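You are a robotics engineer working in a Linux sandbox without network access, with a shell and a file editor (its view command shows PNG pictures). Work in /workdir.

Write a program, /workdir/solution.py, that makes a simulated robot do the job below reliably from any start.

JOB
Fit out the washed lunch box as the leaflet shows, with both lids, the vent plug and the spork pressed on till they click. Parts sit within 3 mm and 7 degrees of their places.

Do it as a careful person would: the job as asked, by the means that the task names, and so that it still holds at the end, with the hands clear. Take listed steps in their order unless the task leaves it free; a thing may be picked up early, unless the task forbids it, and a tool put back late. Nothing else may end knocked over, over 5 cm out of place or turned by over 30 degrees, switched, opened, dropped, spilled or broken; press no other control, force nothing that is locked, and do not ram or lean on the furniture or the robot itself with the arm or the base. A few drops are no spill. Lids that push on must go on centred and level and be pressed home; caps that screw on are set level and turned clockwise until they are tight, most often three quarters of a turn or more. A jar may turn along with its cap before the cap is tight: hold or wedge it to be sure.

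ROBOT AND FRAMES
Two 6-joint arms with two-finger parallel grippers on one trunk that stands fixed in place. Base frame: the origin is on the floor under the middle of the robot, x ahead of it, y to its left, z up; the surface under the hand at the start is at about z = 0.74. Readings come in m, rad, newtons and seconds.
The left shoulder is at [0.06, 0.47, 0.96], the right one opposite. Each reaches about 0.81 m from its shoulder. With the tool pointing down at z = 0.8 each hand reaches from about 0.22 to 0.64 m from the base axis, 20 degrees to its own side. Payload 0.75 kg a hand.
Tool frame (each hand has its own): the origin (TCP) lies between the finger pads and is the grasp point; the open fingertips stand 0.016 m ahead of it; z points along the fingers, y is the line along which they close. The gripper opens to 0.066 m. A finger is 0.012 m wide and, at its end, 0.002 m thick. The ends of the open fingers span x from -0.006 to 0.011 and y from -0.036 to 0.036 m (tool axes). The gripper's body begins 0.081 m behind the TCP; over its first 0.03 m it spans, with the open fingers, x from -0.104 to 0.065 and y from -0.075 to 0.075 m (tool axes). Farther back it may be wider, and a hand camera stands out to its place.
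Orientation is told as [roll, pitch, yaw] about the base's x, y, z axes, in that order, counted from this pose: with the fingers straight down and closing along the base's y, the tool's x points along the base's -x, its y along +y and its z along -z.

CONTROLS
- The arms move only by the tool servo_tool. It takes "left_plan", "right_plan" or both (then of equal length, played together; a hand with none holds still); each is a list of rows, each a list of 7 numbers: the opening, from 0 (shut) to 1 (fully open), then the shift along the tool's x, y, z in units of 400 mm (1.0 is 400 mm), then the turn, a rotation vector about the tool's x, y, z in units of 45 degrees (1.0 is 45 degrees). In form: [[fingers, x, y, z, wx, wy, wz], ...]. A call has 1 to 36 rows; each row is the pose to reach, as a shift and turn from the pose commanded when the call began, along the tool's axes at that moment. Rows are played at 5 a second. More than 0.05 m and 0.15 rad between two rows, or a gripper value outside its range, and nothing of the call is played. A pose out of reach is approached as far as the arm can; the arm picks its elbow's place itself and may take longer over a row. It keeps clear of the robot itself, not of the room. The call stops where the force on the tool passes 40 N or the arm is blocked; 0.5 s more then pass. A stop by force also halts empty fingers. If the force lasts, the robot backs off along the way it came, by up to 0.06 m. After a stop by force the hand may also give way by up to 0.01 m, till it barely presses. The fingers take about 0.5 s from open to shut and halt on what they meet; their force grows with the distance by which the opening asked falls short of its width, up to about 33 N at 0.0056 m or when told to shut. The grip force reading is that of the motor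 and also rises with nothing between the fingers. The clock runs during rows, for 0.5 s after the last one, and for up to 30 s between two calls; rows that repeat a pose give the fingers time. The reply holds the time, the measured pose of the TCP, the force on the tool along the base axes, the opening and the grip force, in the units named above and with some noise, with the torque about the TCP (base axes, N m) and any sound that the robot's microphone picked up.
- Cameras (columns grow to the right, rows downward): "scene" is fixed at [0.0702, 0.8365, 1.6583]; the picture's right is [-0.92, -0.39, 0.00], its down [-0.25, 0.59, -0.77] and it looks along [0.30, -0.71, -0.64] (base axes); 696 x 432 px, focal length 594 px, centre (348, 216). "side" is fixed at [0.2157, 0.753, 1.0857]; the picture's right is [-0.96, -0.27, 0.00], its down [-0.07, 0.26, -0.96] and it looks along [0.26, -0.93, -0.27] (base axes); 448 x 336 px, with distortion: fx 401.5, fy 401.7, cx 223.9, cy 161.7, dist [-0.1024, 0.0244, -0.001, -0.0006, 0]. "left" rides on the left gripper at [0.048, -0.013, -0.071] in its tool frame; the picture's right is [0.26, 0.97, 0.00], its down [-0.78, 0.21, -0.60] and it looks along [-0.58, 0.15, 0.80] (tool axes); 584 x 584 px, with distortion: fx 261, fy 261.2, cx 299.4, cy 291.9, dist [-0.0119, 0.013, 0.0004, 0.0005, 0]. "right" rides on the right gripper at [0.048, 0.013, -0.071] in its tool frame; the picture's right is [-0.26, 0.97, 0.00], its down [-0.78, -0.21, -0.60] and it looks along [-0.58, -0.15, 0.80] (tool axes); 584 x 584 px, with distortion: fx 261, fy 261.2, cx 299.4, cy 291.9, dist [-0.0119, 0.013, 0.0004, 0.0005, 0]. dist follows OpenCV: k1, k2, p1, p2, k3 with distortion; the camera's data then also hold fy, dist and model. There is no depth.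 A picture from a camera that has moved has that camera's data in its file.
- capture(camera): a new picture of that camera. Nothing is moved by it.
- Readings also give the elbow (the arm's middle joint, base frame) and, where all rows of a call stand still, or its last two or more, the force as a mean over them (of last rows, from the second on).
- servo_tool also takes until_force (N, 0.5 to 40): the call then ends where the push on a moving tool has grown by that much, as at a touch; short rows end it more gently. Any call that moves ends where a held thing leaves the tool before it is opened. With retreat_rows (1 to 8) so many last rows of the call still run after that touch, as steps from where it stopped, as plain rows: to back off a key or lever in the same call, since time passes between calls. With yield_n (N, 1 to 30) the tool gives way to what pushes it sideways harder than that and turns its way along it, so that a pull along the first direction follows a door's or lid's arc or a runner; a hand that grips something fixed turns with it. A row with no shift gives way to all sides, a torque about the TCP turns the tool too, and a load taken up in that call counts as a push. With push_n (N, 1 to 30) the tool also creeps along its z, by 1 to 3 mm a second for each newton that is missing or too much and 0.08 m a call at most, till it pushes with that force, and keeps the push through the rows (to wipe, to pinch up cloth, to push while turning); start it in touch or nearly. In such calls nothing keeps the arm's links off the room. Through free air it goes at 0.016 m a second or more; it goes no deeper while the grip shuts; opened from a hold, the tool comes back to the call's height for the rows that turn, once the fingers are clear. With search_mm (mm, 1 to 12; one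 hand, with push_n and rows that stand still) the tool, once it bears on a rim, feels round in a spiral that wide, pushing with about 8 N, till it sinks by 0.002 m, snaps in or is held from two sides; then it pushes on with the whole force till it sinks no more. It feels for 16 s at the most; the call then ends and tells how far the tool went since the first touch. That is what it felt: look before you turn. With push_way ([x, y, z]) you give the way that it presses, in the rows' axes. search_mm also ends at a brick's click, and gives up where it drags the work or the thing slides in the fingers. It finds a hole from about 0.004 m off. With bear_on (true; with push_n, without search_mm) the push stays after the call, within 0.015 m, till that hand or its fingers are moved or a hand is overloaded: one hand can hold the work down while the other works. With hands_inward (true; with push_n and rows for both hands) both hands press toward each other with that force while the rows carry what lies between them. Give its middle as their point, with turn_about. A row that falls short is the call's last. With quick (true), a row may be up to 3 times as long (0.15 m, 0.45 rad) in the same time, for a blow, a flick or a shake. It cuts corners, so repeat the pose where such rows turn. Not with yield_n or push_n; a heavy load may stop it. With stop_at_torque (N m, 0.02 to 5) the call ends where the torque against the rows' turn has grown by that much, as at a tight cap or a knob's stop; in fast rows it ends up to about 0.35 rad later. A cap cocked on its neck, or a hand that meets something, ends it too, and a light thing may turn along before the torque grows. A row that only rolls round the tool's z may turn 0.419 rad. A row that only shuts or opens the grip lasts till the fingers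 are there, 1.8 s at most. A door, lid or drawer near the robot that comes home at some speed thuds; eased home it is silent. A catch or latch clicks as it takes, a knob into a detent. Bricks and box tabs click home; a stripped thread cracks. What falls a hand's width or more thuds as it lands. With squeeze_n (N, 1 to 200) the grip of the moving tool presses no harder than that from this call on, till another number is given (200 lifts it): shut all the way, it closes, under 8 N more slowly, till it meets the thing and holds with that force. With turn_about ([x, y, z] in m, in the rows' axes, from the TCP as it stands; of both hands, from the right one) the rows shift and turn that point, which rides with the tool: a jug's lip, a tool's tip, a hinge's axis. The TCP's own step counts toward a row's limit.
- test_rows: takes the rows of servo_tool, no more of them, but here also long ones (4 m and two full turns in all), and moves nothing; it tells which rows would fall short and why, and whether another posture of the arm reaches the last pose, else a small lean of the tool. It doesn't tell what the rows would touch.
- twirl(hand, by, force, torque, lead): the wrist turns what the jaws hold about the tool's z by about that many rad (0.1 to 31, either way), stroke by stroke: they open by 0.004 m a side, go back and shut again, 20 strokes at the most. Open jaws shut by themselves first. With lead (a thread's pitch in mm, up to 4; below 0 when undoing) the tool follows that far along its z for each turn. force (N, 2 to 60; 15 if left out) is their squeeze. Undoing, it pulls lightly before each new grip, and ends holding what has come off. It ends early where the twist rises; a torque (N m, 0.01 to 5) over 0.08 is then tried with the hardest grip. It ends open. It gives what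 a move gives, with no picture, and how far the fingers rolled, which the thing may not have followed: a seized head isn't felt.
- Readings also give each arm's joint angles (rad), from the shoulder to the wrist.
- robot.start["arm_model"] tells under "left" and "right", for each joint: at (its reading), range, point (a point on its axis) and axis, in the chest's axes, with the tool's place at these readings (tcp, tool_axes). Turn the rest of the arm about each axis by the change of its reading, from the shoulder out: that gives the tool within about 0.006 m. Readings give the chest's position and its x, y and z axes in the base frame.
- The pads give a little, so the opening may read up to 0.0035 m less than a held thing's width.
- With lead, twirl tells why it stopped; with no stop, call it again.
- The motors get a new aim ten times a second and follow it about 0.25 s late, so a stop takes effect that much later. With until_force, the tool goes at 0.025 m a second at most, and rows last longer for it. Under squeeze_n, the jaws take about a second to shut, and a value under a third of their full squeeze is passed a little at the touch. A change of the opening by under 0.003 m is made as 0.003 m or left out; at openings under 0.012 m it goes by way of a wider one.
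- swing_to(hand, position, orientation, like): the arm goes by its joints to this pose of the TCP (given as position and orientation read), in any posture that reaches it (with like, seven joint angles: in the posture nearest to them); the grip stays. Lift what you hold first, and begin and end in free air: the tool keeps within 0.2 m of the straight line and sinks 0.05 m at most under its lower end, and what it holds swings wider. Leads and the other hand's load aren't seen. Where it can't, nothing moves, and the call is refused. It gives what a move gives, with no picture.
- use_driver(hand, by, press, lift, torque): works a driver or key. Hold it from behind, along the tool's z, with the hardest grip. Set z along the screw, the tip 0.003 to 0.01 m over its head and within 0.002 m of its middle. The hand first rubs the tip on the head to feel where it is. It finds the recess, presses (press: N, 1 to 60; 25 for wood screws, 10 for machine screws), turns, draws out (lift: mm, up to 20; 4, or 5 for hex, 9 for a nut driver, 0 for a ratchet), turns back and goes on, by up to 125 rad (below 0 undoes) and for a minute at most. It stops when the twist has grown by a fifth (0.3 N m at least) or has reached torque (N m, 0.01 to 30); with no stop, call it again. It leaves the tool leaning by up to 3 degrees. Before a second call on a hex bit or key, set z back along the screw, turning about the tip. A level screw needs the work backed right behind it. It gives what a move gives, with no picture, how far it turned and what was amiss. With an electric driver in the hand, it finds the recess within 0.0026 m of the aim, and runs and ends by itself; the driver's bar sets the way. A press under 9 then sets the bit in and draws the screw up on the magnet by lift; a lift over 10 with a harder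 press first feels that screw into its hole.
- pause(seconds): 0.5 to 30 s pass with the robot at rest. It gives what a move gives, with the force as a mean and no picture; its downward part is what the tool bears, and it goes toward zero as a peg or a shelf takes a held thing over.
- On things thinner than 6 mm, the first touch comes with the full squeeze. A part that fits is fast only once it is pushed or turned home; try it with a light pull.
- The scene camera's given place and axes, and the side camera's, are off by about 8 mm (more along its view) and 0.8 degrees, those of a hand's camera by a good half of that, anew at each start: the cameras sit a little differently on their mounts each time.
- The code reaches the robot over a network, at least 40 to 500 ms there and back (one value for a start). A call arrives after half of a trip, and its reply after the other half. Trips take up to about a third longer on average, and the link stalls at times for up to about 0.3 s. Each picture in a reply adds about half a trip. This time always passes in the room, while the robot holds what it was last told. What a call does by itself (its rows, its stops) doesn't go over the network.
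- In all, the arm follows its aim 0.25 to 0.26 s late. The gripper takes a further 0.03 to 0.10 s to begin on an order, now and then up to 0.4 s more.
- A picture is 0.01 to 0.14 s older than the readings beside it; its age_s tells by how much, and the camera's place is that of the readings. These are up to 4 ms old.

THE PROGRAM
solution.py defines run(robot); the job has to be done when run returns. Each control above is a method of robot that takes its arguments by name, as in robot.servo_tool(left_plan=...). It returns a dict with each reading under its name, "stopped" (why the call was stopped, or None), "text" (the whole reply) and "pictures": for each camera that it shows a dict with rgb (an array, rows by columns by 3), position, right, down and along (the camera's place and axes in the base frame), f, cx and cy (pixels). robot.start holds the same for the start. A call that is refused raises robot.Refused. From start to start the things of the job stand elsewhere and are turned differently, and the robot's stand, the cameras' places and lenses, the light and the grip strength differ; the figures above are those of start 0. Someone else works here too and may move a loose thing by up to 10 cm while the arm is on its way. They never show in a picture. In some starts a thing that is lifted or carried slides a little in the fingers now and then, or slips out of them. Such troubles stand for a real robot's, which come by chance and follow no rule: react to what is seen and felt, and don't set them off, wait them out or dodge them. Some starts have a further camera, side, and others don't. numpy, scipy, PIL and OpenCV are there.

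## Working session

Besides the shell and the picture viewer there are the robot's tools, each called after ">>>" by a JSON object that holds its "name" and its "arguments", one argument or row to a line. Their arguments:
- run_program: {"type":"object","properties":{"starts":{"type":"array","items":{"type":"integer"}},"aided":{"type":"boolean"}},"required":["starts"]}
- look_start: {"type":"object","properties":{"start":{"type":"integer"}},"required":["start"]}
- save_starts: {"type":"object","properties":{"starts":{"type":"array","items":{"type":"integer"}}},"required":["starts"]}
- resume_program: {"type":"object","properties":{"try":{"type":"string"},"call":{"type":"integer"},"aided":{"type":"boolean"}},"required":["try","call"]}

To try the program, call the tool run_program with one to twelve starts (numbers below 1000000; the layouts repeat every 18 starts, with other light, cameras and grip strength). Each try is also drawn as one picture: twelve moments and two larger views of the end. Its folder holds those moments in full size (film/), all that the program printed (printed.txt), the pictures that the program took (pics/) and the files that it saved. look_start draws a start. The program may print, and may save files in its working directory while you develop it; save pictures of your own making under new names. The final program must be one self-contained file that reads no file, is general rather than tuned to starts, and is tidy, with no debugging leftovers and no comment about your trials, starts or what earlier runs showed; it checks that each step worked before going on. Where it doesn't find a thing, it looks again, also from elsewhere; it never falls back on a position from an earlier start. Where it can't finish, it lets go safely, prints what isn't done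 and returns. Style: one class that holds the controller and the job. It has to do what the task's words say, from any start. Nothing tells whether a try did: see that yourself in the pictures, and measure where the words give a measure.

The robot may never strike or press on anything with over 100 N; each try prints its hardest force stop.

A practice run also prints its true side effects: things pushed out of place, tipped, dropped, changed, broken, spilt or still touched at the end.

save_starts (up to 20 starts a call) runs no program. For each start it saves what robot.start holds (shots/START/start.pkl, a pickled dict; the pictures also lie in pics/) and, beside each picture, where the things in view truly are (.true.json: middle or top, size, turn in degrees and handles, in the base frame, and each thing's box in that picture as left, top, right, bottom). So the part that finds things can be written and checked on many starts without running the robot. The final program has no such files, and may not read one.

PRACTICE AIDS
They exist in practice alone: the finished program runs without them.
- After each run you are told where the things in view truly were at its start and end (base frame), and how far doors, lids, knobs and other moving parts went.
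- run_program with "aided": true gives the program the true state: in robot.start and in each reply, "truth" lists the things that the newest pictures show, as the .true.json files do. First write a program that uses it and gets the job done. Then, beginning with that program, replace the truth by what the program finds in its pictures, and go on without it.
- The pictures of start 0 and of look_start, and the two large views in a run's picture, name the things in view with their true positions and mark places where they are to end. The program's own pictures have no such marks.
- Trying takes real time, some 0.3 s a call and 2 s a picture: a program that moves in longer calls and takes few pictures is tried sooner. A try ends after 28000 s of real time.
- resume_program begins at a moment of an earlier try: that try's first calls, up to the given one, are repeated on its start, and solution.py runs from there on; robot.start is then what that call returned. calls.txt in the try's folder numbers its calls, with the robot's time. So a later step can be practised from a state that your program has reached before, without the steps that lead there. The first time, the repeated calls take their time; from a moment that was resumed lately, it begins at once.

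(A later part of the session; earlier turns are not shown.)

>>> {"name": "run_program", "arguments": {
  "starts": [39,40,41,42,43,44,45,46,47,48,49,50]
}}

```text
start 39: the program ran to its end; ended at 988 s after 584 calls; force stops 0; side effects: none; picture: runs/047_start39/film.png
truly, at the start (base frame, m): lunch box middle [0.454, -0.036, 0.77], turned -108.0 degrees; dressing pot middle [0.373, 0.369, 0.76], turned -39.0 degrees; long divider middle [0.552, 0.197, 0.774], turned -103.0 degrees; short divider middle [0.512, 0.206, 0.774], turned -103.0 degrees; ice pack middle [0.33, 0.14, 0.751], turned 114.0 degrees; dressing pot lid middle [0.605, 0.077, 0.746], turned -67.0 degrees; lunch box lid middle [0.557, -0.306, 0.757], turned -60.0 degrees; vent plug middle [0.621, -0.026, 0.75], turned 4.0 degrees; spork middle [0.319, -0.212, 0.757], turned -106.0 degrees; juice jug middle [0.37, 0.556, 0.774], turned -90.0 degrees; juicer motor base middle [0.48, 0.775, 0.779], turned -90.0 degrees; dust cover middle [0.545, 0.575, 0.778], turned -90.0 degrees; spork rest middle [0.32, -0.207, 0.746], turned -106.0 degrees; drive spindle middle [0.365, 0.93, 0.788], turned -90.0 degrees; spindle holder middle [0.365, 0.93, 0.75], turned -90.0 degrees; pulp strainer middle [0.51, 1.0, 0.755], turned -90.0 degrees
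truly, at the end (base frame, m): lunch box middle [0.375, 0.029, 0.77], turned 14.0 degrees; dressing pot middle [0.43, 0.012, 0.764], turned -100.0 degrees; long divider middle [0.385, 0.031, 0.768], turned 104.0 degrees; short divider middle [0.423, 0.04, 0.768], turned 14.0 degrees; ice pack middle [0.334, 0.018, 0.755], turned 14.0 degrees; dressing pot lid middle [0.43, 0.012, 0.782], turned -51.0 degrees; lunch box lid middle [0.375, 0.029, 0.811], turned 14.0 degrees; vent plug middle [0.366, 0.064, 0.814], turned 49.0 degrees; spork middle [0.383, -0.006, 0.81], turned 13.0 degrees; juice jug middle [0.37, 0.556, 0.774], turned -90.0 degrees; dust cover middle [0.545, 0.575, 0.778], turned -90.0 degrees; spork rest middle [0.32, -0.207, 0.746], turned -106.0 degrees; juicer motor base middle [0.48, 0.775, 0.779], turned -90.0 degrees; peg rack middle [0.533, 0.201, 0.755], turned -104.0 degrees
The lunch box is fitted out.

start 40: the program ran to its end; ended at 611 s after 481 calls; force stops 0; side effects: none; picture: runs/047_start40/film.png
truly, at the start (base frame, m): lunch box middle [0.463, -0.058, 0.77], turned -36.0 degrees; dressing pot middle [0.452, 0.288, 0.76], turned -3.0 degrees; long divider middle [0.556, 0.185, 0.774], turned -83.0 degrees; short divider middle [0.516, 0.18, 0.774], turned -83.0 degrees; ice pack middle [0.316, 0.262, 0.751], turned 156.0 degrees; dressing pot lid middle [0.359, 0.153, 0.746], turned 75.0 degrees; lunch box lid middle [0.644, -0.345, 0.757], turned 79.0 degrees; vent plug middle [0.293, -0.068, 0.75], turned -57.0 degrees; spork middle [0.43, -0.305, 0.757], turned -65.0 degrees; spork rest middle [0.428, -0.3, 0.746], turned -65.0 degrees; peg rack middle [0.537, 0.183, 0.755], turned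 -83.0 degrees
truly, at the end (base frame, m): lunch box middle [0.355, 0.037, 0.77], turned 0.0 degrees; dressing pot middle [0.404, 0.008, 0.764], turned -74.0 degrees; long divider middle [0.366, 0.037, 0.768], turned 90.0 degrees; short divider middle [0.404, 0.037, 0.768], turned 1.0 degrees; ice pack middle [0.312, 0.036, 0.755], turned 0.0 degrees; dressing pot lid middle [0.404, 0.008, 0.782], turned 33.0 degrees; lunch box lid middle [0.355, 0.037, 0.811], turned 0.0 degrees; vent plug middle [0.355, 0.073, 0.815], turned -65.0 degrees; spork middle [0.355, 0.001, 0.81], turned 0.0 degrees; juice jug middle [0.37, 0.556, 0.774], turned -90.0 degrees; dust cover middle [0.545, 0.575, 0.778], turned -90.0 degrees; spork rest middle [0.428, -0.3, 0.746], turned -65.0 degrees; juicer motor base middle [0.48, 0.775, 0.779], turned -90.0 degrees; peg rack middle [0.535, 0.183, 0.755], turned -83.0 degrees
The lunch box is fitted out.

start 41: the program ran to its end; ended at 841 s after 523 calls; force stops 0; side effects: none; picture: runs/047_start41/film.png
truly, at the start (base frame, m): lunch box middle [0.506, -0.043, 0.77], turned -94.0 degrees; dressing pot middle [0.424, 0.132, 0.76], turned 146.0 degrees; long divider middle [0.531, 0.154, 0.774], turned -89.0 degrees; short divider middle [0.49, 0.154, 0.774], turned -89.0 degrees; ice pack middle [0.521, 0.329, 0.751], turned -55.0 degrees; dressing pot lid middle [0.355, -0.103, 0.746], turned 53.0 degrees; lunch box lid middle [0.503, -0.267, 0.757], turned -102.0 degrees; vent plug middle [0.406, 0.023, 0.75], turned -69.0 degrees; spork middle [0.363, -0.227, 0.757], turned -72.0 degrees; spork rest middle [0.361, -0.222, 0.746], turned -72.0 degrees; peg rack middle [0.512, 0.154,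 0.755], turned -89.0 degrees
truly, at the end (base frame, m): lunch box middle [0.359, 0.016, 0.77], turned 0.0 degrees; dressing pot middle [0.408, -0.013, 0.764], turned 117.0 degrees; long divider middle [0.37, 0.016, 0.768], turned 90.0 degrees; short divider middle [0.409, 0.016, 0.768], turned 180.0 degrees; ice pack middle [0.317, 0.015, 0.755], turned 180.0 degrees; dressing pot lid middle [0.408, -0.013, 0.782], turned 94.0 degrees; lunch box lid middle [0.359, 0.016, 0.811], turned 0.0 degrees; vent plug middle [0.36, 0.052, 0.814], turned -122.0 degrees; spork middle [0.359, -0.02, 0.81], turned 0.0 degrees; juice jug middle [0.37, 0.556, 0.774], turned -90.0 degrees; dust cover middle [0.545, 0.575, 0.778], turned -90.0 degrees; spork rest middle [0.361, -0.222, 0.746], turned -72.0 degrees; juicer motor base middle [0.48, 0.775, 0.779], turned -90.0 degrees; peg rack middle [0.512, 0.154, 0.755], turned -89.0 degrees
The lunch box is fitted out.

start 42: the program ran to its end; ended at 667 s after 515 calls; force stops 0; side effects: none; picture: runs/047_start42/film.png
truly, at the start (base frame, m): lunch box middle [0.544, -0.138, 0.77], turned -93.0 degrees; dressing pot middle [0.378, -0.136, 0.76], turned -16.0 degrees; long divider middle [0.471, 0.063, 0.774], turned -77.0 degrees; short divider middle [0.431, 0.054, 0.774], turned -77.0 degrees; ice pack middle [0.499, 0.191, 0.751], turned -76.0 degrees; dressing pot lid middle [0.34, 0.125, 0.746], turned 79.0 degrees; lunch box lid middle [0.503, -0.37, 0.757], turned -64.0 degrees; vent plug middle [0.279, -0.292, 0.75], turned -103.0 degrees; spork middle [0.364, -0.381, 0.757], turned -94.0 degrees; spork rest middle [0.364, -0.376, 0.746], turned -94.0 degrees; peg rack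 middle [0.452, 0.059, 0.755], turned -77.0 degrees
truly, at the end (base frame, m): lunch box middle [0.333, -0.017, 0.77], turned 90.0 degrees; dressing pot middle [0.362, 0.032, 0.764], turned -72.0 degrees; long divider middle [0.333, -0.006, 0.768], turned -180.0 degrees; short divider middle [0.333, 0.033, 0.768], turned -90.0 degrees; ice pack middle [0.334, -0.059, 0.755], turned -90.0 degrees; dressing pot lid middle [0.362, 0.032, 0.782], turned 157.0 degrees; lunch box lid middle [0.333, -0.017, 0.811], turned 90.0 degrees; vent plug middle [0.297, -0.017, 0.814], turned -27.0 degrees; spork middle [0.369, -0.017, 0.81], turned 90.0 degrees; juice jug middle [0.37, 0.457, 0.774], turned -90.0 degrees; spork rest middle [0.364, -0.376, 0.746], turned -94.0 degrees; dust cover middle [0.545, 0.475, 0.778], turned -90.0 degrees
Setback: the pot slipped out of the fingers
Setback: the lid slipped out of the fingers
The lunch box is fitted out.

start 43: the program ran to its end; ended at 951 s after 543 calls; force stops 0; side effects: none; picture: runs/047_start43/film.png
truly, at the start (base frame, m): lunch box middle [0.449, -0.064, 0.77], turned -154.0 degrees; dressing pot middle [0.414, 0.33, 0.76], turned -147.0 degrees; long divider middle [0.622, 0.126, 0.774], turned -82.0 degrees; short divider middle [0.582, 0.121, 0.774], turned -82.0 degrees; ice pack middle [0.383, 0.158, 0.751], turned -148.0 degrees; dressing pot lid middle [0.605, 0.001, 0.746], turned -23.0 degrees; lunch box lid middle [0.537, -0.305, 0.757], turned -38.0 degrees; vent plug middle [0.401, 0.074, 0.75], turned -95.0 degrees; spork middle [0.343, -0.31, 0.757], turned -95.0 degrees; spork rest middle [0.343, -0.305, 0.746], turned -95.0 degrees
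truly, at the end (base frame, m): lunch box middle [0.356, -0.019, 0.77], turned 179.0 degrees; dressing pot middle [0.307, 0.01, 0.764], turned 140.0 degrees; long divider middle [0.345, -0.019, 0.768], turned -90.0 degrees; short divider middle [0.306, -0.018, 0.768], turned -1.0 degrees; ice pack middle [0.399, -0.02, 0.755], turned 180.0 degrees; dressing pot lid middle [0.307, 0.01, 0.782], turned 75.0 degrees; lunch box lid middle [0.356, -0.019, 0.811], turned 179.0 degrees; vent plug middle [0.356, -0.055, 0.815], turned -106.0 degrees; spork middle [0.357, 0.017, 0.81], turned 179.0 degrees; juice jug middle [0.37, 0.557, 0.774], turned -90.0 degrees; dust cover middle [0.545, 0.575, 0.778], turned -90.0 degrees; spork rest middle [0.343, -0.305, 0.746], turned -95.0 degrees
The lunch box is fitted out.

start 44: the program ran to its end; ended at 890 s after 624 calls; force stops 0; side effects: none; picture: runs/047_start44/film.png
truly, at the start (base frame, m): lunch box middle [0.496, -0.088, 0.77], turned -91.0 degrees; dressing pot middle [0.547, 0.23, 0.76], turned -55.0 degrees; long divider middle [0.627, 0.089, 0.774], turned -101.0 degrees; short divider middle [0.586, 0.097, 0.774], turned -101.0 degrees; ice pack middle [0.36, 0.187, 0.751], turned 155.0 degrees; dressing pot lid middle [0.356, -0.1, 0.746], turned -95.0 degrees; lunch box lid middle [0.568, -0.355, 0.757], turned 84.0 degrees; vent plug middle [0.386, 0.026, 0.75], turned -163.0 degrees; spork middle [0.333, -0.221, 0.757], turned -104.0 degrees; spork rest middle [0.334, -0.216, 0.746], turned -104.0 degrees
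truly, at the end (base frame, m): lunch box middle [0.37, 0.016, 0.77], turned -164.0 degrees; dressing pot middle [0.315, 0.031, 0.764], turned -95.0 degrees; long divider middle [0.359, 0.013, 0.768], turned -74.0 degrees; short divider middle [0.322, 0.003, 0.768], turned 16.0 degrees; ice pack middle [0.411, 0.027, 0.755], turned -165.0 degrees; dressing pot lid middle [0.315, 0.031, 0.782], turned -70.0 degrees; lunch box lid middle [0.37, 0.016, 0.811], turned -164.0 degrees; vent plug middle [0.38, -0.018, 0.814], turned -93.0 degrees; spork middle [0.36, 0.051, 0.81], turned -164.0 degrees; juice jug middle [0.37, 0.506, 0.774], turned -90.0 degrees; dust cover middle [0.545, 0.525, 0.778], turned -90.0 degrees; spork rest middle [0.334, -0.216, 0.746], turned -104.0 degrees; juicer motor base middle [0.48, 0.725, 0.779], turned -90.0 degrees
The lunch box is fitted out.

start 45: the program ran to its end; ended at 1158 s after 693 calls; force stops 0; side effects: none; picture: runs/047_start45/film.png
truly, at the start (base frame, m): lunch box middle [0.534, -0.117, 0.77], turned 108.0 degrees; dressing pot middle [0.287, 0.053, 0.76], turned -167.0 degrees; long divider middle [0.561, 0.163, 0.774], turned -100.0 degrees; short divider middle [0.521, 0.17, 0.774], turned -100.0 degrees; ice pack middle [0.437, 0.318, 0.751], turned 79.0 degrees; dressing pot lid middle [0.438, 0.069, 0.746], turned 35.0 degrees; lunch box lid middle [0.505, -0.392, 0.757], turned -172.0 degrees; vent plug middle [0.348, 0.009, 0.75], turned -65.0 degrees; spork middle [0.342, -0.241, 0.757], turned -93.0 degrees; spork rest middle [0.342, -0.236, 0.746], turned -93.0 degrees; peg rack middle [0.543, 0.166, 0.755], turned -100.0 degrees
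truly, at the end (base frame, m): lunch box middle [0.327, 0.022, 0.77], turned -89.0 degrees; dressing pot middle [0.298, -0.028, 0.764], turned -87.0 degrees; long divider middle [0.327, 0.011, 0.768], turned 1.0 degrees; short divider middle [0.328, -0.027, 0.768], turned -89.0 degrees; ice pack middle [0.326, 0.063, 0.755], turned 91.0 degrees; dressing pot lid middle [0.298, -0.028, 0.782], turned 68.0 degrees; lunch box lid middle [0.327, 0.022, 0.811], turned -89.0 degrees; vent plug middle [0.363, 0.023, 0.814], turned -103.0 degrees; spork middle [0.291, 0.021, 0.81], turned -89.0 degrees; juice jug middle [0.37, 0.556, 0.774], turned -90.0 degrees; dust cover middle [0.545, 0.575, 0.778], turned -90.0 degrees; spork rest middle [0.342, -0.236, 0.746], turned -93.0 degrees; peg rack middle [0.545, 0.166, 0.755], turned -100.0 degrees
Setback: the ice pack does not lie as expected
The lunch box is fitted out.

start 46: the program ran to its end; ended at 1015 s after 802 calls; force stops 0; side effects: none; picture: runs/047_start46/film.png
truly, at the start (base frame, m): lunch box middle [0.509, -0.091, 0.77], turned -179.0 degrees; dressing pot middle [0.318, 0.125, 0.76], turned 62.0 degrees; long divider middle [0.577, 0.12, 0.774], turned -104.0 degrees; short divider middle [0.537, 0.129, 0.774], turned -104.0 degrees; ice pack middle [0.428, 0.322, 0.751], turned 163.0 degrees; dressing pot lid middle [0.329, 0.021, 0.746], turned -21.0 degrees; lunch box lid middle [0.481, -0.3, 0.757], turned -88.0 degrees; vent plug middle [0.36, -0.051, 0.75], turned -153.0 degrees; spork middle [0.326, -0.249, 0.757], turned -78.0 degrees; spork rest middle [0.325, -0.244, 0.746], turned -78.0 degrees; peg rack middle [0.559, 0.124, 0.755], turned -104.0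 degrees
truly, at the end (base frame, m): lunch box middle [0.372, 0.005, 0.77], turned -136.0 degrees; dressing pot middle [0.317, -0.008, 0.764], turned 67.0 degrees; long divider middle [0.365, -0.002, 0.768], turned -46.0 degrees; short divider middle [0.337, -0.029, 0.768], turned -136.0 degrees; ice pack middle [0.403, 0.035, 0.755], turned -136.0 degrees; dressing pot lid middle [0.317, -0.008, 0.782], turned -23.0 degrees; lunch box lid middle [0.372, 0.005, 0.811], turned -136.0 degrees; vent plug middle [0.397, -0.021, 0.814], turned -159.0 degrees; spork middle [0.347, 0.031, 0.81], turned -137.0 degrees; juice jug middle [0.37, 0.556, 0.774], turned -90.0 degrees; dust cover middle [0.545, 0.575, 0.778], turned -90.0 degrees; spork rest middle [0.325, -0.244, 0.746], turned -78.0 degrees; juicer motor base middle [0.48, 0.775, 0.779], turned -90.0 degrees
Setback: the pot lid does not lie as expected
Setback: the lid slipped out of the fingers
Setback: the lid does not sit in its place
Setback: the lid does not sit in its place
The lunch box is fitted out.

start 47: the program ran to its end; ended at 884 s after 640 calls; force stops 0; side effects: none; picture: runs/047_start47/film.png
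truly, at the start (base frame, m): lunch box middle [0.454, -0.072, 0.77], turned -86.0 degrees; dressing pot middle [0.332, -0.114, 0.76], turned 94.0 degrees; long divider middle [0.587, 0.124, 0.774], turned -93.0 degrees; short divider middle [0.546, 0.127, 0.774], turned -93.0 degrees; ice pack middle [0.469, 0.274, 0.751], turned 145.0 degrees; dressing pot lid middle [0.303, -0.017, 0.746], turned 175.0 degrees; lunch box lid middle [0.519, -0.356, 0.757], turned 103.0 degrees; vent plug middle [0.484, -0.201, 0.75], turned -23.0 degrees; spork middle [0.351, -0.24, 0.757], turned -94.0 degrees; spork rest middle [0.352, -0.235, 0.746], turned -94.0 degrees; peg rack middle [0.568, 0.125, 0.755], turned -93.0 degrees
truly, at the end (base frame, m): lunch box middle [0.32, 0.033, 0.77], turned -89.0 degrees; dressing pot middle [0.292, -0.017, 0.764], turned 49.0 degrees; long divider middle [0.321, 0.022, 0.768], turned 1.0 degrees; short divider middle [0.321, -0.016, 0.768], turned -89.0 degrees; ice pack middle [0.319, 0.076, 0.755], turned -89.0 degrees; dressing pot lid middle [0.292, -0.017, 0.782], turned -76.0 degrees; lunch box lid middle [0.32, 0.033, 0.811], turned -89.0 degrees; vent plug middle [0.356, 0.034, 0.814], turned 20.0 degrees; spork middle [0.284, 0.033, 0.81], turned -89.0 degrees; juice jug middle [0.37, 0.556, 0.774], turned -90.0 degrees; dust cover middle [0.545, 0.575, 0.778], turned -90.0 degrees; spork rest middle [0.352, -0.235, 0.746], turned -94.0 degrees; juicer motor base middle [0.48, 0.775, 0.779], turned -90.0 degrees
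Setback: the pot lid does not lie as expected
Setback: the box is not where it was
The lunch box is fitted out.

start 48: the program ran to its end; ended at 644 s after 501 calls; force stops 0; side effects: none; picture: runs/047_start48/film.png
truly, at the start (base frame, m): lunch box middle [0.422, -0.107, 0.77], turned 175.0 degrees; dressing pot middle [0.558, 0.024, 0.76], turned 113.0 degrees; long divider middle [0.456, 0.06, 0.774], turned -90.0 degrees; short divider middle [0.415, 0.059, 0.774], turned -90.0 degrees; ice pack middle [0.475, 0.194, 0.751], turned -23.0 degrees; dressing pot lid middle [0.336, 0.211, 0.746], turned -113.0 degrees; lunch box lid middle [0.627, -0.385, 0.757], turned 146.0 degrees; vent plug middle [0.308, -0.269, 0.75], turned -108.0 degrees; spork middle [0.414, -0.262, 0.757], turned -67.0 degrees; spork rest middle [0.412, -0.257, 0.746], turned -67.0 degrees; peg rack middle [0.437, 0.06, 0.755], turned -90.0 degrees
truly, at the end (base frame, m): lunch box middle [0.32, 0.034, 0.77], turned -91.0 degrees; dressing pot middle [0.291, -0.015, 0.764], turned 9.0 degrees; long divider middle [0.321, 0.023, 0.768], turned -1.0 degrees; short divider middle [0.32, -0.016, 0.768], turned -91.0 degrees; ice pack middle [0.322, 0.075, 0.755], turned 89.0 degrees; dressing pot lid middle [0.291, -0.015, 0.782], turned -68.0 degrees; lunch box lid middle [0.32, 0.034, 0.811], turned -91.0 degrees; vent plug middle [0.356, 0.033, 0.814], turned -53.0 degrees; spork middle [0.284, 0.035, 0.81], turned -91.0 degrees; juice jug middle [0.37, 0.556, 0.774], turned -90.0 degrees; dust cover middle [0.545, 0.575, 0.778], turned -90.0 degrees; spork rest middle [0.412, -0.257, 0.746], turned -67.0 degrees; juicer motor base middle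 [0.48, 0.775, 0.779], turned -90.0 degrees
The lunch box is fitted out.

start 49: the program ran to its end; ended at 915 s after 660 calls; force stops 0; side effects: none; picture: runs/047_start49/film.png
truly, at the start (base frame, m): lunch box middle [0.527, -0.129, 0.77], turned -85.0 degrees; dressing pot middle [0.307, -0.156, 0.76], turned 178.0 degrees; long divider middle [0.451, 0.134, 0.774], turned -71.0 degrees; short divider middle [0.412, 0.12, 0.774], turned -71.0 degrees; ice pack middle [0.364, -0.024, 0.751], turned -110.0 degrees; dressing pot lid middle [0.606, 0.048, 0.746], turned -38.0 degrees; lunch box lid middle [0.638, -0.382, 0.757], turned 9.0 degrees; vent plug middle [0.339, -0.102, 0.75], turned -150.0 degrees; spork middle [0.408, -0.198, 0.757], turned -93.0 degrees; peg rack middle [0.433, 0.128, 0.755], turned -71.0 degrees; spork rest middle [0.408, -0.193, 0.746], turned -93.0 degrees
truly, at the end (base frame, m): lunch box middle [0.363, -0.007, 0.77], turned 119.0 degrees; dressing pot middle [0.364, 0.049, 0.764], turned 155.0 degrees; long divider middle [0.358, 0.003, 0.768], turned -151.0 degrees; short divider middle [0.338, 0.037, 0.768], turned -61.0 degrees; ice pack middle [0.384, -0.044, 0.755], turned 119.0 degrees; dressing pot lid middle [0.364, 0.049, 0.782], turned 4.0 degrees; lunch box lid middle [0.363, -0.007, 0.811], turned 119.0 degrees; vent plug middle [0.331, -0.025, 0.814], turned -180.0 degrees; spork middle [0.394, 0.01, 0.81], turned 119.0 degrees; juice jug middle [0.37, 0.556, 0.774], turned -90.0 degrees; spork rest middle [0.408, -0.193, 0.746], turned -93.0 degrees; peg rack middle [0.433, 0.128, 0.755], turned -71.0 degrees
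Setback: the box is not where it was
The lunch box is fitted out.

start 50: the program ran to its end; ended at 621 s after 469 calls; force stops 0; side effects: none; picture: runs/047_start50/film.png
truly, at the start (base frame, m): lunch box middle [0.462, -0.1, 0.77], turned -16.0 degrees; dressing pot middle [0.478, 0.089, 0.76], turned 50.0 degrees; long divider middle [0.605, 0.164, 0.774], turned -79.0 degrees; short divider middle [0.565, 0.156, 0.774], turned -79.0 degrees; ice pack middle [0.401, 0.184, 0.751], turned -96.0 degrees; dressing pot lid middle [0.439, 0.275, 0.746], turned -173.0 degrees; lunch box lid middle [0.544, -0.324, 0.757], turned 38.0 degrees; vent plug middle [0.343, -0.406, 0.75], turned -113.0 degrees; spork middle [0.378, -0.29, 0.757], turned -107.0 degrees; spork rest middle [0.379, -0.285, 0.746], turned -107.0 degrees; peg rack middle [0.587, 0.16, 0.755], turned -79.0 degrees
truly, at the end (base frame, m): lunch box middle [0.327, 0.029, 0.77], turned 90.0 degrees; dressing pot middle [0.356, 0.078, 0.764], turned 94.0 degrees; long divider middle [0.327, 0.04, 0.768], turned 180.0 degrees; short divider middle [0.327, 0.078, 0.768], turned -90.0 degrees; ice pack middle [0.327, -0.013, 0.755], turned -90.0 degrees; dressing pot lid middle [0.356, 0.078, 0.782], turned -144.0 degrees; lunch box lid middle [0.327, 0.029, 0.811], turned 90.0 degrees; vent plug middle [0.291, 0.029, 0.815], turned -34.0 degrees; spork middle [0.363, 0.029, 0.81], turned 90.0 degrees; spork rest middle [0.38, -0.285, 0.746], turned -107.0 degrees
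The lunch box is fitted out.
```

```bash
cd /workdir; grep -n -B6 -A22 "Setback: the pot slipped" runs/047_start42/full.txt | cut -c1-150; echo ......; grep -n -B8 -A16 "Setback: the lid slipped" runs/047_start42/full.txt | cut -c1-150
```

```text
13-[64] closed 36.7 [ 0.  -0.  -0.3] -0.37 33.1
14-[66]   other 123 0.74 [ 0.3 -0.1  0.1  0.1  0.5  0.2]
15-[66] grip pot 123 0.74 [ 0.3 -0.1  0.1  0.1  0.6  0.1] 0.28 
16-[67] heard: thud
17-stopped in row 5 (right hand): the held thing left the tool; the commanded pose is now the measured one
18-[67] STOPPED stopped in row 5 (right hand): the held thing left the tool; the commanded pose is now the measured one
19:Setback: the pot slipped out of the fingers
20-[72] track box 255 0.89 [-0.1  0.5  0.  -0.  -0.  -0.1] [0.1 0.1 0.1 0.2 0.2 0.1] -0.4 
21-[74] track box 256 0.93 [-0.2 -0.5 -0.   0.   0.   0.1] [0.1 0.1 0.1 0.2 0.2 0.1] -0.37 
22-[78] track box 78 0.97 [ 0.2 -0.2  0.   0.  -0.   0. ] [0.4 0.3 0.7 0.3 0.3 0.1] 0.01 
23-[79]     down [ 0.2 -0.7 -5.3  0.1 -0.2  0.1] [0.3, 1.5, 1.6]
24-[80]     down [ 0.5 -0.6 -3.4  0.1 -0.2  0.1] [0.2, 0.2, 1.5]
25-[81]     down [-0.2 -1.2 -1.1  0.  -0.  -0.2] [1.2, 0.2, 1.5]
26-[81]   lowered 3 [-0.2 -1.2 -1.1  0.  -0.  -0.2]
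27-[82]     down [ 0.7 -0.1 -5.5  0.1 -0.2 -0.4] [0.5, 1.0, 1.3]
28-[83]     down [ 0.9  0.2 -1.7  0.1 -0.2 -0.1] [0.0, -0.2, 1.3]
29-[83]   lowered 2 [ 0.9  0.2 -1.7  0.1 -0.2 -0.1]
30-[85] closed 2.4 [ 0.8  0.  -2. ] -0.11 32.4
31-[87] grip box 53 0.96 [-0.5 -0.3 -0.1  0.1 -0.1  0.1] 0.03 
32-[90] grip box 49 0.91 [-0.2  0.1 -0.   0.1 -0.1  0.1] 0.01 
33-[91]     down [  0.3  -0.7 -55.7   0.3   0.1  -0. ] [0.2, -0.2, 0.3]
34-[92]     down [  1.   -0.2 -41.1   0.5  -0.1   0. ] [0.5, 0.7, -0.3]
35-[93]     down [  0.6  -0.4 -24.4   0.5  -0.1  -0. ] [0.4, 0.8, 0.0]
36-[94]     down [ 1.3  0.3 -8.4  0.4 -0.1 -0. ] [-0.3, 0.7, -0.6]
37-[95]     down [ 1.3  0.5 -4.6  0.4 -0.1 -0.1] [0.9, 0.9, -0.2]
38-[96]     down [ 1.4  1.4  0.   0.7 -0.3 -0.1] [0.0, 0.1, -1.4]
39-[96]   lowered 6 [ 1.4  1.4  0.   0.7 -0.3 -0.1]
40-[97]     down [  0.5   0.9 -12.4   0.6  -0.2  -0.1] [-0.3, 0.3, -0.2]
41-[98]     down [ 0.5  1.1 -9.   0.6 -0.3 -0.1] [-1.2, -1.0, 1.8]
......
292-[347]   lowered 2 [ 0.4  0.5 -1.5  0.1  0.1 -0.1]
293-[348]     down [-0.4 -0.5 -5.1 -0.1  0.4  0.1] [1.4, 0.5, 1.2]
294-[349]     down [-0.3 -0.5 -3.3 -0.1  0.4  0.1] [-0.3, 0.2, 0.6]
295-[350]     down [-0.3 -0.7 -0.6 -0.   0.4  0.2] [0.3, -0.1, 0.5]
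296-[350]   lowered 3 [-0.3 -0.7 -0.6 -0.   0.4  0.2]
297-[352] closed 13.3 [ 1.   0.  -0.5] -0.16 33.4
298-[354] grip lid 380 0.87 [-0.2 -0.2 -0.1  0.3 -0.1 -0.3] -0.45 
299-[355] STOPPED stopped in row 4 (right hand): the held thing left the tool; the commanded pose is now the measured one
300:Setback: the lid slipped out of the fingers
301-[360] track box 168 0.99 [-0.3 -0.6  0.   0.1  0.4 -0.3] [0.1 0.2 0.3 0.3 0.2 0.1] -0.12 
302-[362] track lid 639 0.93 [ 3.3  0.1  0.3  0.1 -0.1 -2.3] [0.1 0.  0.2 0.2 0.2 0.1] -0.03 
303-[362] flip 2787.86
304-[362] ===== lid right 0.59 -10.0
305-[366] track lid 572 0.86 [ 0.1  0.4  0.3 -0.2  0.1 -0. ] [0.1 0.  0.1 0.1 0.1 0.1] -0.24 
306-[366] flip 5413.97
307-[367]     down [-0.4 -0.7 -7.1 -0.2  0.3 -0.1] [-0.4, -0.3, 0.5]
308-[368]     down [-0.4 -0.6 -4.  -0.2  0.4 -0.1] [1.6, 0.2, 1.4]
309-[369]     down [ 0.3 -0.4  0.5 -0.1  0.2 -0.2] [-0.3, 0.1, 0.9]
310-[369]   lowered 3 [ 0.3 -0.4  0.5 -0.1  0.2 -0.2]
311-[370]     down [-0.  -0.4 -6.  -0.1  0.1 -0.2] [-0.1, 0.1, 1.3]
312-[371]     down [-0.1 -0.5 -3.  -0.1  0.1 -0.2] [0.1, -0.2, 1.4]
313-[372]     down [ 1.6  0.2  1.2  0.1 -0.2  0.3] [-0.9, 0.1, 1.0]
314-[373]   lowered 4 [-1.  -0.  -0.1  0.1  0.3  0.2]
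315-[375] closed 13.3 [-0.5  0.  -0.5] -0.16 33.6
316-[377] grip lid 443 0.91 [ 0.1 -0.1 -0.2  0.2 -0.1 -0.3] -0.38 
```

```bash
cd /workdir; sed -n '/MARK ice pack/,/MARK lid/p' runs/047_start46/full.txt | grep -v "    down" | cut -c1-160
```

```text
MARK ice pack 443
[446] track lid 650 0.93 [ 0.2  0.2  1.2  0.  -0.1  0. ] [0.1 0.  0.2 0.2 0.2 0.1] -0.06 
[446] flip 2586.87
[446] ===== lid right 0.52 -10.0
[450] track lid 466 0.82 [-0.8  0.1 -0.1  0.1 -0.2  0.1] [0.1 0.  0.1 0.1 0.1 0.1] -0.24 wide
[450] flip 5173.24
[453]   lowered 3 [ 0.2  0.2 -0.2 -0.   0.   0.1]
[457]   lowered 4 [-0.7 -0.8 -1.5 -0.5  0.2 -0.1]
[459] closed 13.2 [-0.9 -0.  -1.5] -0.37 33.1
[461]   other 340 0.77 [ 0.  -0.1 -0.1  0.   0.2 -0.1]
[461] grip lid 341 0.76 [-0.3 -0.1  0.  -0.   0.2 -0.1] -0.15 
[462] STOPPED stopped in row 6 (right hand): the held thing left the tool; the commanded pose is now the measured one
Setback: the lid slipped out of the fingers
[469] track box 267 0.99 [-0.3  0.   0.  -0.   0.3  0. ] [0.  0.1 0.2 0.1 0.2 0. ] -0.17 
[472] track lid 571 0.8 [43.9 16.3  0.4  0.3 -0.3  6.3] [0.1 0.1 0.2 0.2 0.2 0.1] -0.11 wide
[472] flip 2401.03
[472] ===== lid right 0.52 -10.0
[476] track lid 451 0.8 [-0.5  0.4  0.5 -0.2  0.1  0.7] [0.1 0.  0.1 0.1 0.1 0.1] -0.22 wide
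[476] flip 5242.56
[479]   lowered 3 [ 0.7  0.8 -0.5  0.3  0.2  0.1]
[485]   lowered 6 [-0.8 -0.4 -0.4 -0.   0.5 -0.2]
[487] closed 13.2 [ 0.3 -0.  -0.4] 0.19 33.0
[489]   other 304 0.73 [ 0.  -0.1 -0.2 -0.2  0.2  0.1]
[489] grip lid 310 0.73 [-0.2 -0.2 -0.2 -0.4  0.3  0.1] -0.16 
[491]   other 287 0.67 [-0.  -0.1 -0.2 -0.  -0.  -0.1]
[491] grip lid 278 0.65 [ 0.1 -0.1  0.  -0.1 -0.1 -0. ] -0.3 
[491] veiled 120 0.62 [-2.3  1.1  0.1  0.1  0.2 -0.1] [0.1 0.2 0.3 0.3 0.2 0.1] -0.21
[495]   lowered 3 [-0.6  0.9  0.3  0.1 -0.   0.1]
[496]   other 277 0.66 [ 0.1 -0.2 -0.3 -0.  -0.  -0.1]
[496] grip lid 270 0.64 [ 0.1 -0.1 -0.  -0.1 -0.2 -0. ] -0.32 
[496] veiled 81 0.68 [ 1.6  0.4  0.   0.  -0.2 -0.1] [0.7 0.2 0.3 0.3 0.2 0.1] -0.09
[496] line up 45.0 [-0.6  0.9  0.3  0.1 -0.   0.1]
[496]   lowered 0 [-0.6  0.9  0.3  0.1 -0.   0.1]
[502]   lowered 6 [-0.2 -0.1 -1.6  0.   0.1 -0.3]
[503]   other 260 0.62 [ 0.1 -0.1 -0.  -0.  -0.3  0. ]
[503] grip lid 267 0.63 [ 0.1 -0.1  0.  -0.1 -0.2 -0. ] -0.29 
[503] line up 14.0 [-0.2 -0.1 -1.6  0.   0.1 -0.3]
[503]   lowered 0 [-0.2 -0.1 -1.6  0.   0.1 -0.3]
[510]   other 263 0.62 [-0.1 -0.2 -0.1 -0.  -1.3 -0.2]
[510] grip lid 262 0.6 [-0.1 -0.1  0.1 -0.1 -0.7 -0.4] -0.02 
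[510] sunk 3.35 [-0.9 -0.6  2.8  0.   0.3  0.2]
[511]   press [ -0.4  -1.1 -10.8  -0.3   0.3  -0.2] [0.8, 1.6, 13.8]
[512]   press [ -0.5  -1.1 -10.8  -0.3   0.3  -0.2] [-0.2, -1.2, 14.9]
[513]   press [ -0.5  -1.2 -10.8  -0.4   0.2  -0.2] [-1.2, 0.0, 18.4]
[514]   press [ -0.6  -1.1 -10.8  -0.4   0.2  -0.2] [0.5, -1.6, 21.8]
[515]   press [ -0.4  -0.9 -10.9  -0.3   0.2  -0.2] [-0.7, -1.1, 21.1]
[516]   press [ -0.3  -0.6 -10.9  -0.1   0.   -0.2] [-0.4, 0.1, 21.1]
[517]   press [ -0.3  -0.5 -10.8  -0.1   0.   -0.2] [1.6, 2.1, 28.2]
[518]   press [ -0.4  -0.6 -10.7  -0.2   0.1  -0.1] [1.9, 2.9, 32.8]
[519]   press [ -0.4  -0.6 -10.8  -0.2   0.1  -0.1] [-0.4, 0.0, 31.3]
[520]   press [ -0.4  -0.6 -10.8  -0.2   0.1  -0.1] [-1.0, -2.0, 30.3]
[521]   press [ -0.5  -0.5 -10.8  -0.3  -0.1  -0.1] [2.0, 2.0, 35.0]
[523]   other 254 0.61 [-0.4 -0.4 -0.2  0.  -1.4 -0.3]
[523] grip lid 244 0.58 [-0.1 -0.1  0.1  0.2 -1.  -0.5] 0.05 
[526] snaps 0
[528] track lid 506 0.83 [-1.3 -0.8  2.6  0.2  0.8  0.3] [0.1 0.  0.2 0.1 0.2 0.1] -0.02 wide
[528] measure lid 499 0.81 499 0.81 [ 0.4 -0.1  0.2  0.   0.3 -0. ] [0.1 0.  0.2 0.1 0.1 0.1]
[532] track lid 389 0.65 [-0.8 -1.2 -0.3  0.  -0.6  0.5] [0.1 0.1 0.2 0.1 0.2 0.1] 0.03 
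[536]   lowered 4 [-0.6 -0.7 -1.9 -0.9  0.2 -0.2]
[542]   press [-0.1  0.7 -9.2 -0.4  0.3 -0. ] [1.1, 0.6, 15.8]
[543]   press [-0.2  0.7 -9.2 -0.4  0.3 -0. ] [-1.0, 1.9, 16.6]
[544]   press [-0.3  0.7 -9.1 -0.4  0.4 -0. ] [0.1, -1.2, 21.6]
[545]   press [-0.4  0.7 -9.1 -0.3  0.5 -0. ] [-1.2, 1.2, 23.4]
[546]   press [-0.3  0.8 -9.  -0.3  0.3  0.1] [1.4, -0.7, 27.7]
[547]   press [-0.3  0.8 -9.  -0.3  0.3  0.1] [2.6, -3.4, 31.2]
[548]   press [-0.3  0.8 -9.  -0.3  0.3  0.1] [-1.0, 1.0, 29.3]
[549]   press [-0.3  0.8 -9.  -0.3  0.3  0.1] [0.2, -0.3, 32.0]
[550]   press [-0.6  1.  -8.9 -0.2  0.5  0.1] [2.3, -2.2, 37.2]
[554] track lid 644 0.79 [ 0.2  1.8  0.8 -0.   0.2 -0.4] [0.1 0.  0.1 0.2 0.2 0. ] -0.14 wide
[554] measure lid 640 0.79 640 0.79 [ 0.3 -0.1  0.3  0.1  0.2 -0. ] [0.1 0.  0.1 0.1 0.2 0. ]
[557] track lid 670 0.8 [-0.4 -0.2  0.2 -0.1 -0.1 -0.1] [0.1 0.  0.1 0.1 0.2 0. ] -0.15 
[560]   lowered 3 [-0.1 -0.1 -1.4  0.1  0.1 -0.1]
[566]   press [-0.1  0.5 -8.2  0.3  0.4 -0. ] [2.2, -1.1, 17.5]
[567]   press [-0.2  0.5 -8.1  0.5  0.4  0.1] [-0.7, -0.1, 19.3]
[568]   press [-0.2  0.5 -8.1  0.5  0.4  0.1] [0.1, -0.9, 23.0]
[569]   press [-0.4  0.6 -8.   0.4  0.5  0.1] [1.3, -1.3, 27.7]
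[570]   press [-0.4  0.5 -7.8  0.5  0.5  0.1] [0.7, 0.0, 30.1]
[571]   press [-0.5  0.6 -7.8  0.5  0.6  0.1] [-0.1, -0.9, 30.9]
[572]   press [-0.4  0.6 -7.8  0.4  0.7  0.1] [-4.2, 3.5, 28.4]
[573]   press [-0.4  0.6 -7.7  0.5  0.8  0.1] [0.7, -0.2, 32.5]
[574]   press [-0.4  0.6 -7.7  0.5  0.8  0.2] [1.9, -3.1, 34.7]
[575]   press [-0.4  0.6 -7.7  0.5  0.8  0.2] [-0.6, 2.6, 35.8]
[576]   press [-0.4  0.6 -7.7  0.5  0.8  0.2] [0.7, -1.5, 38.2]
[580] track lid 655 0.8 [ 0.7  1.8  0.2  0.2  0.1 -0. ] [0.1 0.  0.1 0.2 0.2 0. ] -0.13 
[580] measure lid 661 0.81 661 0.81 [ 0.3 -0.   0.4  0.1  0.2 -0. ] [0.1 0.  0.1 0.1 0.2 0. ]
Setback: the lid does not sit in its place
[584] track box 183 0.78 [ 0.3 -0.4 -5.6  0.3 -0.1 -0.7] [0.1 0.2 0.3 0.2 0.3 0.1] -0.1 
[586] track lid 642 0.9 [ 0.4 -0.7 -0.6  0.   0.4 -0.1] [0.1 0.  0.2 0.2 0.2 0.1] -0.07 
[586] flip 2352.06
[588] track lid 695 0.84 [ 0.2  0.4  0.2 -0.3  0.3 -0. ] [0.1 0.  0.1 0.2 0.2 0. ] -0.13 
[588] measure lid 643 0.78 643 0.78 [ 0.2 -0.1  4.7 -0.1  0.2  0.6] [0.1 0.  0.1 0.1 0.2 0. ]
[591] track lid 675 0.82 [-0.1 -0.   0.8 -0.1  0.4  0. ] [0.1 0.  0.1 0.1 0.1 0. ] -0.15 
[594]   lowered 3 [-0.3 -0.3 -0.6  0.7 -0.1  0.2]
[599]   press [-0.6  0.6 -8.2  1.4  0.3  0.1] [-0.8, 1.8, 15.3]
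[600]   press [-0.6  0.5 -8.2  1.4  0.3  0.1] [-1.2, 1.5, 15.2]
[601]   press [-0.7  0.6 -8.1  1.5  0.5  0.1] [-1.0, 1.2, 18.2]
[602]   press [-0.6  0.4 -8.2  1.3  0.6  0. ] [0.0, -0.5, 21.8]
[603]   press [-0.6  0.4 -8.1  1.3  0.6  0. ] [0.6, -0.1, 25.3]
[604]   press [-0.6  0.3 -8.1  1.3  0.6  0. ] [1.1, -1.6, 28.3]
[605]   press [-0.6  0.3 -8.   1.2  0.5  0. ] [-0.2, -0.9, 30.9]
[606]   press [-0.6  0.4 -8.   1.3  0.6  0. ] [2.4, -4.1, 35.9]
[607]   press [-0.6  0.4 -8.   1.3  0.6  0. ] [0.3, 0.7, 34.9]
[608]   press [-0.6  0.4 -8.   1.3  0.6  0. ] [-0.5, 1.2, 35.5]
[609]   press [-0.6  0.4 -7.9  1.3  0.6  0. ] [-0.7, 0.0, 37.5]
[613] track lid 674 0.81 [ 0.4  2.  -0.1  0.1 -0.4  0. ] [0.1 0.  0.1 0.2 0.2 0. ] -0.14 wide
[613] measure lid 654 0.79 654 0.79 [ 0.1 -0.1  4.1 -0.   0.2  0.6] [0.1 0.  0.1 0.1 0.2 0. ]
[616] track lid 677 0.81 [ 0.3 -0.3  0.2 -0.1  0.4 -0.1] [0.1 0.  0.1 0.1 0.1 0. ] -0.13 wide
[619]   lowered 3 [-0.6 -0.3 -1.6  0.4 -0.3 -0.1]
[625]   press [-0.9  0.6 -8.5  0.6 -0.  -0.1] [-0.4, 0.0, 15.0]
[626]   press [-0.9  0.7 -8.5  0.8  0.1  0.1] [0.2, -2.1, 18.2]
[627]   press [-1.   0.7 -8.5  0.8  0.2  0.1] [2.3, -1.1, 22.3]
[628]   press [-1.1  0.8 -8.4  0.9  0.2  0.1] [-1.0, 1.5, 26.2]
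[629]   press [-1.1  0.8 -8.4  0.8  0.3  0.1] [0.6, -1.3, 28.5]
[630]   press [-1.1  0.8 -8.4  0.9  0.3  0.2] [-0.6, 1.7, 27.7]
[631]   press [-1.2  0.9 -8.3  0.7  0.5  0.1] [1.5, -2.8, 32.7]
[632]   press [-1.2  0.9 -8.3  0.7  0.5  0.1] [-1.0, 1.0, 31.9]
[633]   press [-1.2  0.9 -8.3  0.7  0.5  0.1] [0.0, 0.6, 34.8]
[634]   press [-1.2  0.9 -8.2  0.7  0.5  0.1] [-0.6, 0.1, 35.4]
[635]   press [-1.2  0.9 -8.2  0.7  0.5  0.1] [-1.8, 2.3, 35.6]
[636]   press [-1.2  0.9 -8.2  0.7  0.5  0.2] [1.8, -2.9, 38.3]
[640] track lid 695 0.84 [ 0.4  1.8  0.7  0.1 -0.5  0. ] [0.1 0.  0.1 0.2 0.2 0. ] -0.12 wide
[640] measure lid 676 0.81 676 0.81 [ 0.1 -0.2  3.7 -0.   0.2  0.6] [0.1 0.  0.1 0.1 0.2 0. ]
Setback: the lid does not sit in its place
[644] track box 170 0.75 [-0.6 -1.  -1.1 -0.2 -0.8  0.7] [0.1 0.2 0.3 0.2 0.2 0.1] -0.3 wide
[646] track lid 630 0.89 [ 0.3  0.1  0.4  0.   0.4 -0.2] [0.1 0.  0.2 0.2 0.2 0.1] -0.06 
[646] flip 2444.76
[646] ===== lid right 0.42 -10.0
[651] track lid 473 0.77 [ 1.4  1.3 -0.7  0.1  0.1  0.1] [0.1 0.  0.1 0.1 0.1 0.1] -0.38 
[651] flip 5484.62
[654]   lowered 3 [-0.3  0.   0.5  0.7 -0.5  0.1]
[657]   lowered 3 [-0.7 -0.2 -0.   0.7 -0.3 -0.1]
[659] closed 13.2 [-1.9  0.   0.1] 0.44 32.8
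[661]   other 289 0.67 [-0.1 -0.3 -0.3 -0.3 -0.2  0.4]
[661] grip lid 290 0.66 [-0.2 -0.3 -0.3 -0.3 -0.2  0.4] -0.33 
[663]   other 305 0.69 [-0.1 -0.2 -0.2 -0.1 -0.1  0.3]
[663] grip lid 309 0.71 [-0.2 -0.2 -0.2 -0.2 -0.2  0.3] -0.3 
[663] veiled 166 0.83 [ 6.7  2.3  1.6 -0.1  0.3 -0.1] [0.1 0.2 0.3 0.3 0.1 0.1] -0.15
[666]   lowered 2 [ 0.3 -0.1 -0.4 -0.2 -0.  -0.1]
[667]   other 304 0.7 [-0.2 -0.1 -0.3  0.  -0.  -0. ]
[667] grip lid 300 0.68 [ 0.1 -0.1 -0.1 -0.  -0.1  0. ] -0.31 
[667] veiled 81 0.7 [ 0.9  0.1 -0.2  0.  -0.2 -0.1] [0.7 0.2 0.4 0.3 0.2 0.1] -0.12
[667] line up 45.0 [ 0.3 -0.1 -0.4 -0.2 -0.  -0.1]
[667]   lowered 0 [ 0.3 -0.1 -0.4 -0.2 -0.  -0.1]
[672]   lowered 5 [-0.  -0.5  1.3 -0.4 -0.1  0.1]
[673]   other 298 0.69 [-0.  -0.  -0.1 -0.  -0.1 -0.1]
[673] grip lid 299 0.67 [-0.  -0.  -0.  -0.  -0.1 -0.1] -0.25 
[673] line up 14.0 [-0.  -0.5  1.3 -0.4 -0.1  0.1]
[673]   lowered 0 [-0.  -0.5  1.3 -0.4 -0.1  0.1]
[679]   other 280 0.63 [-0.1 -0.3  0.   0.1  0.8 -0.2]
[679] grip lid 269 0.61 [ 0.  -0.2 -0.2  0.4  0.3 -0.2] -0.41 
[679] sunk 1.61 [-0.7  0.2  0.6 -0.2  0.5 -0.2]
[680]   press [-0.8 -0.6 -8.5 -0.6  0.3  0.3] [0.3, 0.3, 14.0]
[681]   press [-0.8 -0.6 -8.5 -0.6  0.3  0.3] [-2.6, -3.4, 13.7]
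[682]   press [-0.8 -0.5 -8.4 -0.8  0.3  0.3] [1.6, 3.2, 18.9]
[683]   press [-0.6 -0.4 -8.4 -0.7  0.2  0.3] [0.9, -0.1, 20.6]
[684] heard: snap
[684]   press [-1.  -0.2 -7.4 -0.8  0.3  0.2] [1.7, 1.4, 23.6]
[688] snaps 1
[690] track lid 479 0.79 [-0.4  0.1 -0.7  0.3 -0.3  0.1] [0.2 0.  0.2 0.1 0.2 0.1] -0.15 wide
[690] measure lid 475 0.78 475 0.78 [ 0.3 -0.  -0.1  0.1 -0.  -0. ] [0.2 0.  0.2 0.1 0.1 0.1]
MARK lid 691
```

```bash
cd /workdir; for s in 40 43 50 39; do echo "## $s"; sed -n '/MARK lid/,/MARK plug/p' runs/047_start$s/full.txt | grep -E "sunk|press|heard|measure" | cut -c1-150; done
```

```text
## 40
[423] sunk 2.68 [ 1.   0.7  2.2  0.9 -1.7  0.1]
[424]   press [-0.7  0.8 -9.6  1.6  1.  -0.3] [1.8, -1.4, 11.5]
[425]   press [-0.6  0.5 -7.2  1.6  0.8 -0.3] [0.9, -1.8, 13.9]
[426] heard: snap
[426]   press [-0.5  0.5 -7.   1.6  0.8 -0.3] [0.3, -1.9, 15.4]
[432] measure plug 37 0.95 37 0.95 [-0.   0.8 -0.1 -0.1 -0.   0.1] [0.1 0.1 0.5 0.2 0.2 1.9]
## 43
[475] sunk 4.08 [ 1.7 -0.   4.1  0.  -0.1  0. ]
[476]   press [ -0.4   1.7 -12.    0.2   0.1   0. ] [-1.2, 0.3, 8.3]
[477]   press [ -0.3   0.8 -10.2  -0.1   0.   -0.1] [0.4, -0.1, 11.0]
[478] heard: snap
[478]   press [ 0.1 -0.8 -7.2 -0.4 -0.  -0. ] [3.1, -5.4, 13.1]
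[484] measure plug 40 0.95 40 0.95 [ 0.2 -0.2 -0.2  0.   0.  -0.7] [0.1 0.1 0.5 0.2 0.2 1.9]
## 50
[407] sunk 6.99 [ 0.5 -0.9  6.8 -0.3 -0.6  0.1]
[408]   press [ -0.8  -0.6 -14.1  -0.6   0.2  -0.1] [-0.5, -3.3, 8.5]
[409]   press [ -0.2  -0.5 -13.5  -0.4   0.1  -0.1] [-0.2, 0.3, 12.5]
[410] heard: snap
[410]   press [ 0.7  0.4 -9.  -0.   0.1  0.1] [0.9, 3.0, 15.5]
[416] measure plug 38 0.95 38 0.95 [ 0.3  1.3 -0.2 -0.1  0.   0.1] [0.1 0.1 0.5 0.2 0.2 1.9]
## 39
[525] sunk 4.48 [ 0.8 -1.5  4.4 -0.2 -0.4 -0.2]
[526]   press [ -1.8  -0.7 -12.1  -0.5   0.3   0.1] [-0.1, -0.4, 10.3]
[527]   press [ -0.8  -0.5 -10.4  -0.4   0.3   0.1] [2.1, 3.2, 11.4]
[528] heard: snap
[528]   press [-0.  -0.1 -6.6 -0.2  0.2  0.1] [0.3, 0.4, 12.5]
[534] measure plug 39 0.91 39 0.91 [-0.8  0.2 -0.2 -0.  -0.   0.1] [0.2 0.1 0.5 0.2 0.2 1.9]
```

```bash
cd /workdir/tools; cat show.py | head -40; python show.py 047_start46 1.0 490 495 502 527 2>&1 | tail -3
```

```text
"""show.py RUN call[:name,name] ... : pictures with fits redone"""
from devjob import *
D=load(sys.argv[1]);ims=[];sc=float(sys.argv[2])
for a in sys.argv[3:]:
    i,_,names=a.partition(':');i=str(min(k+1 for k in shots(D) if k+1>=int(i)));J,v,tr=viewat(D,int(i)-1);fits=[];J.robot=SimpleNamespace(calls=[0]*int(i))
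    f0=J.fit_pieces
    for a in J.arms.values(): a.in_view=getattr(a,"in_view",50)
    def spy(*a,**k): fits.append(f0(*a,**k));return fits[-1]
    J.fit_pieces=spy;keep=[]
    for n in filter(None,names.replace('_',' ').split(',')):
        fits.clear();J.check_grip(v) if n=='g' else J.track(v,n);keep.append(max(fits,key=lambda f:f.count))
    im=pic(J,v,fits=keep,sc=sc,crop=(0,0,584,500));cv2.putText(im,i,(4,20),0,.7,(0,255,255),2);ims.append(im)
mont(ims,'../view/a.png',3 if len(ims)!=4 else 2)
```

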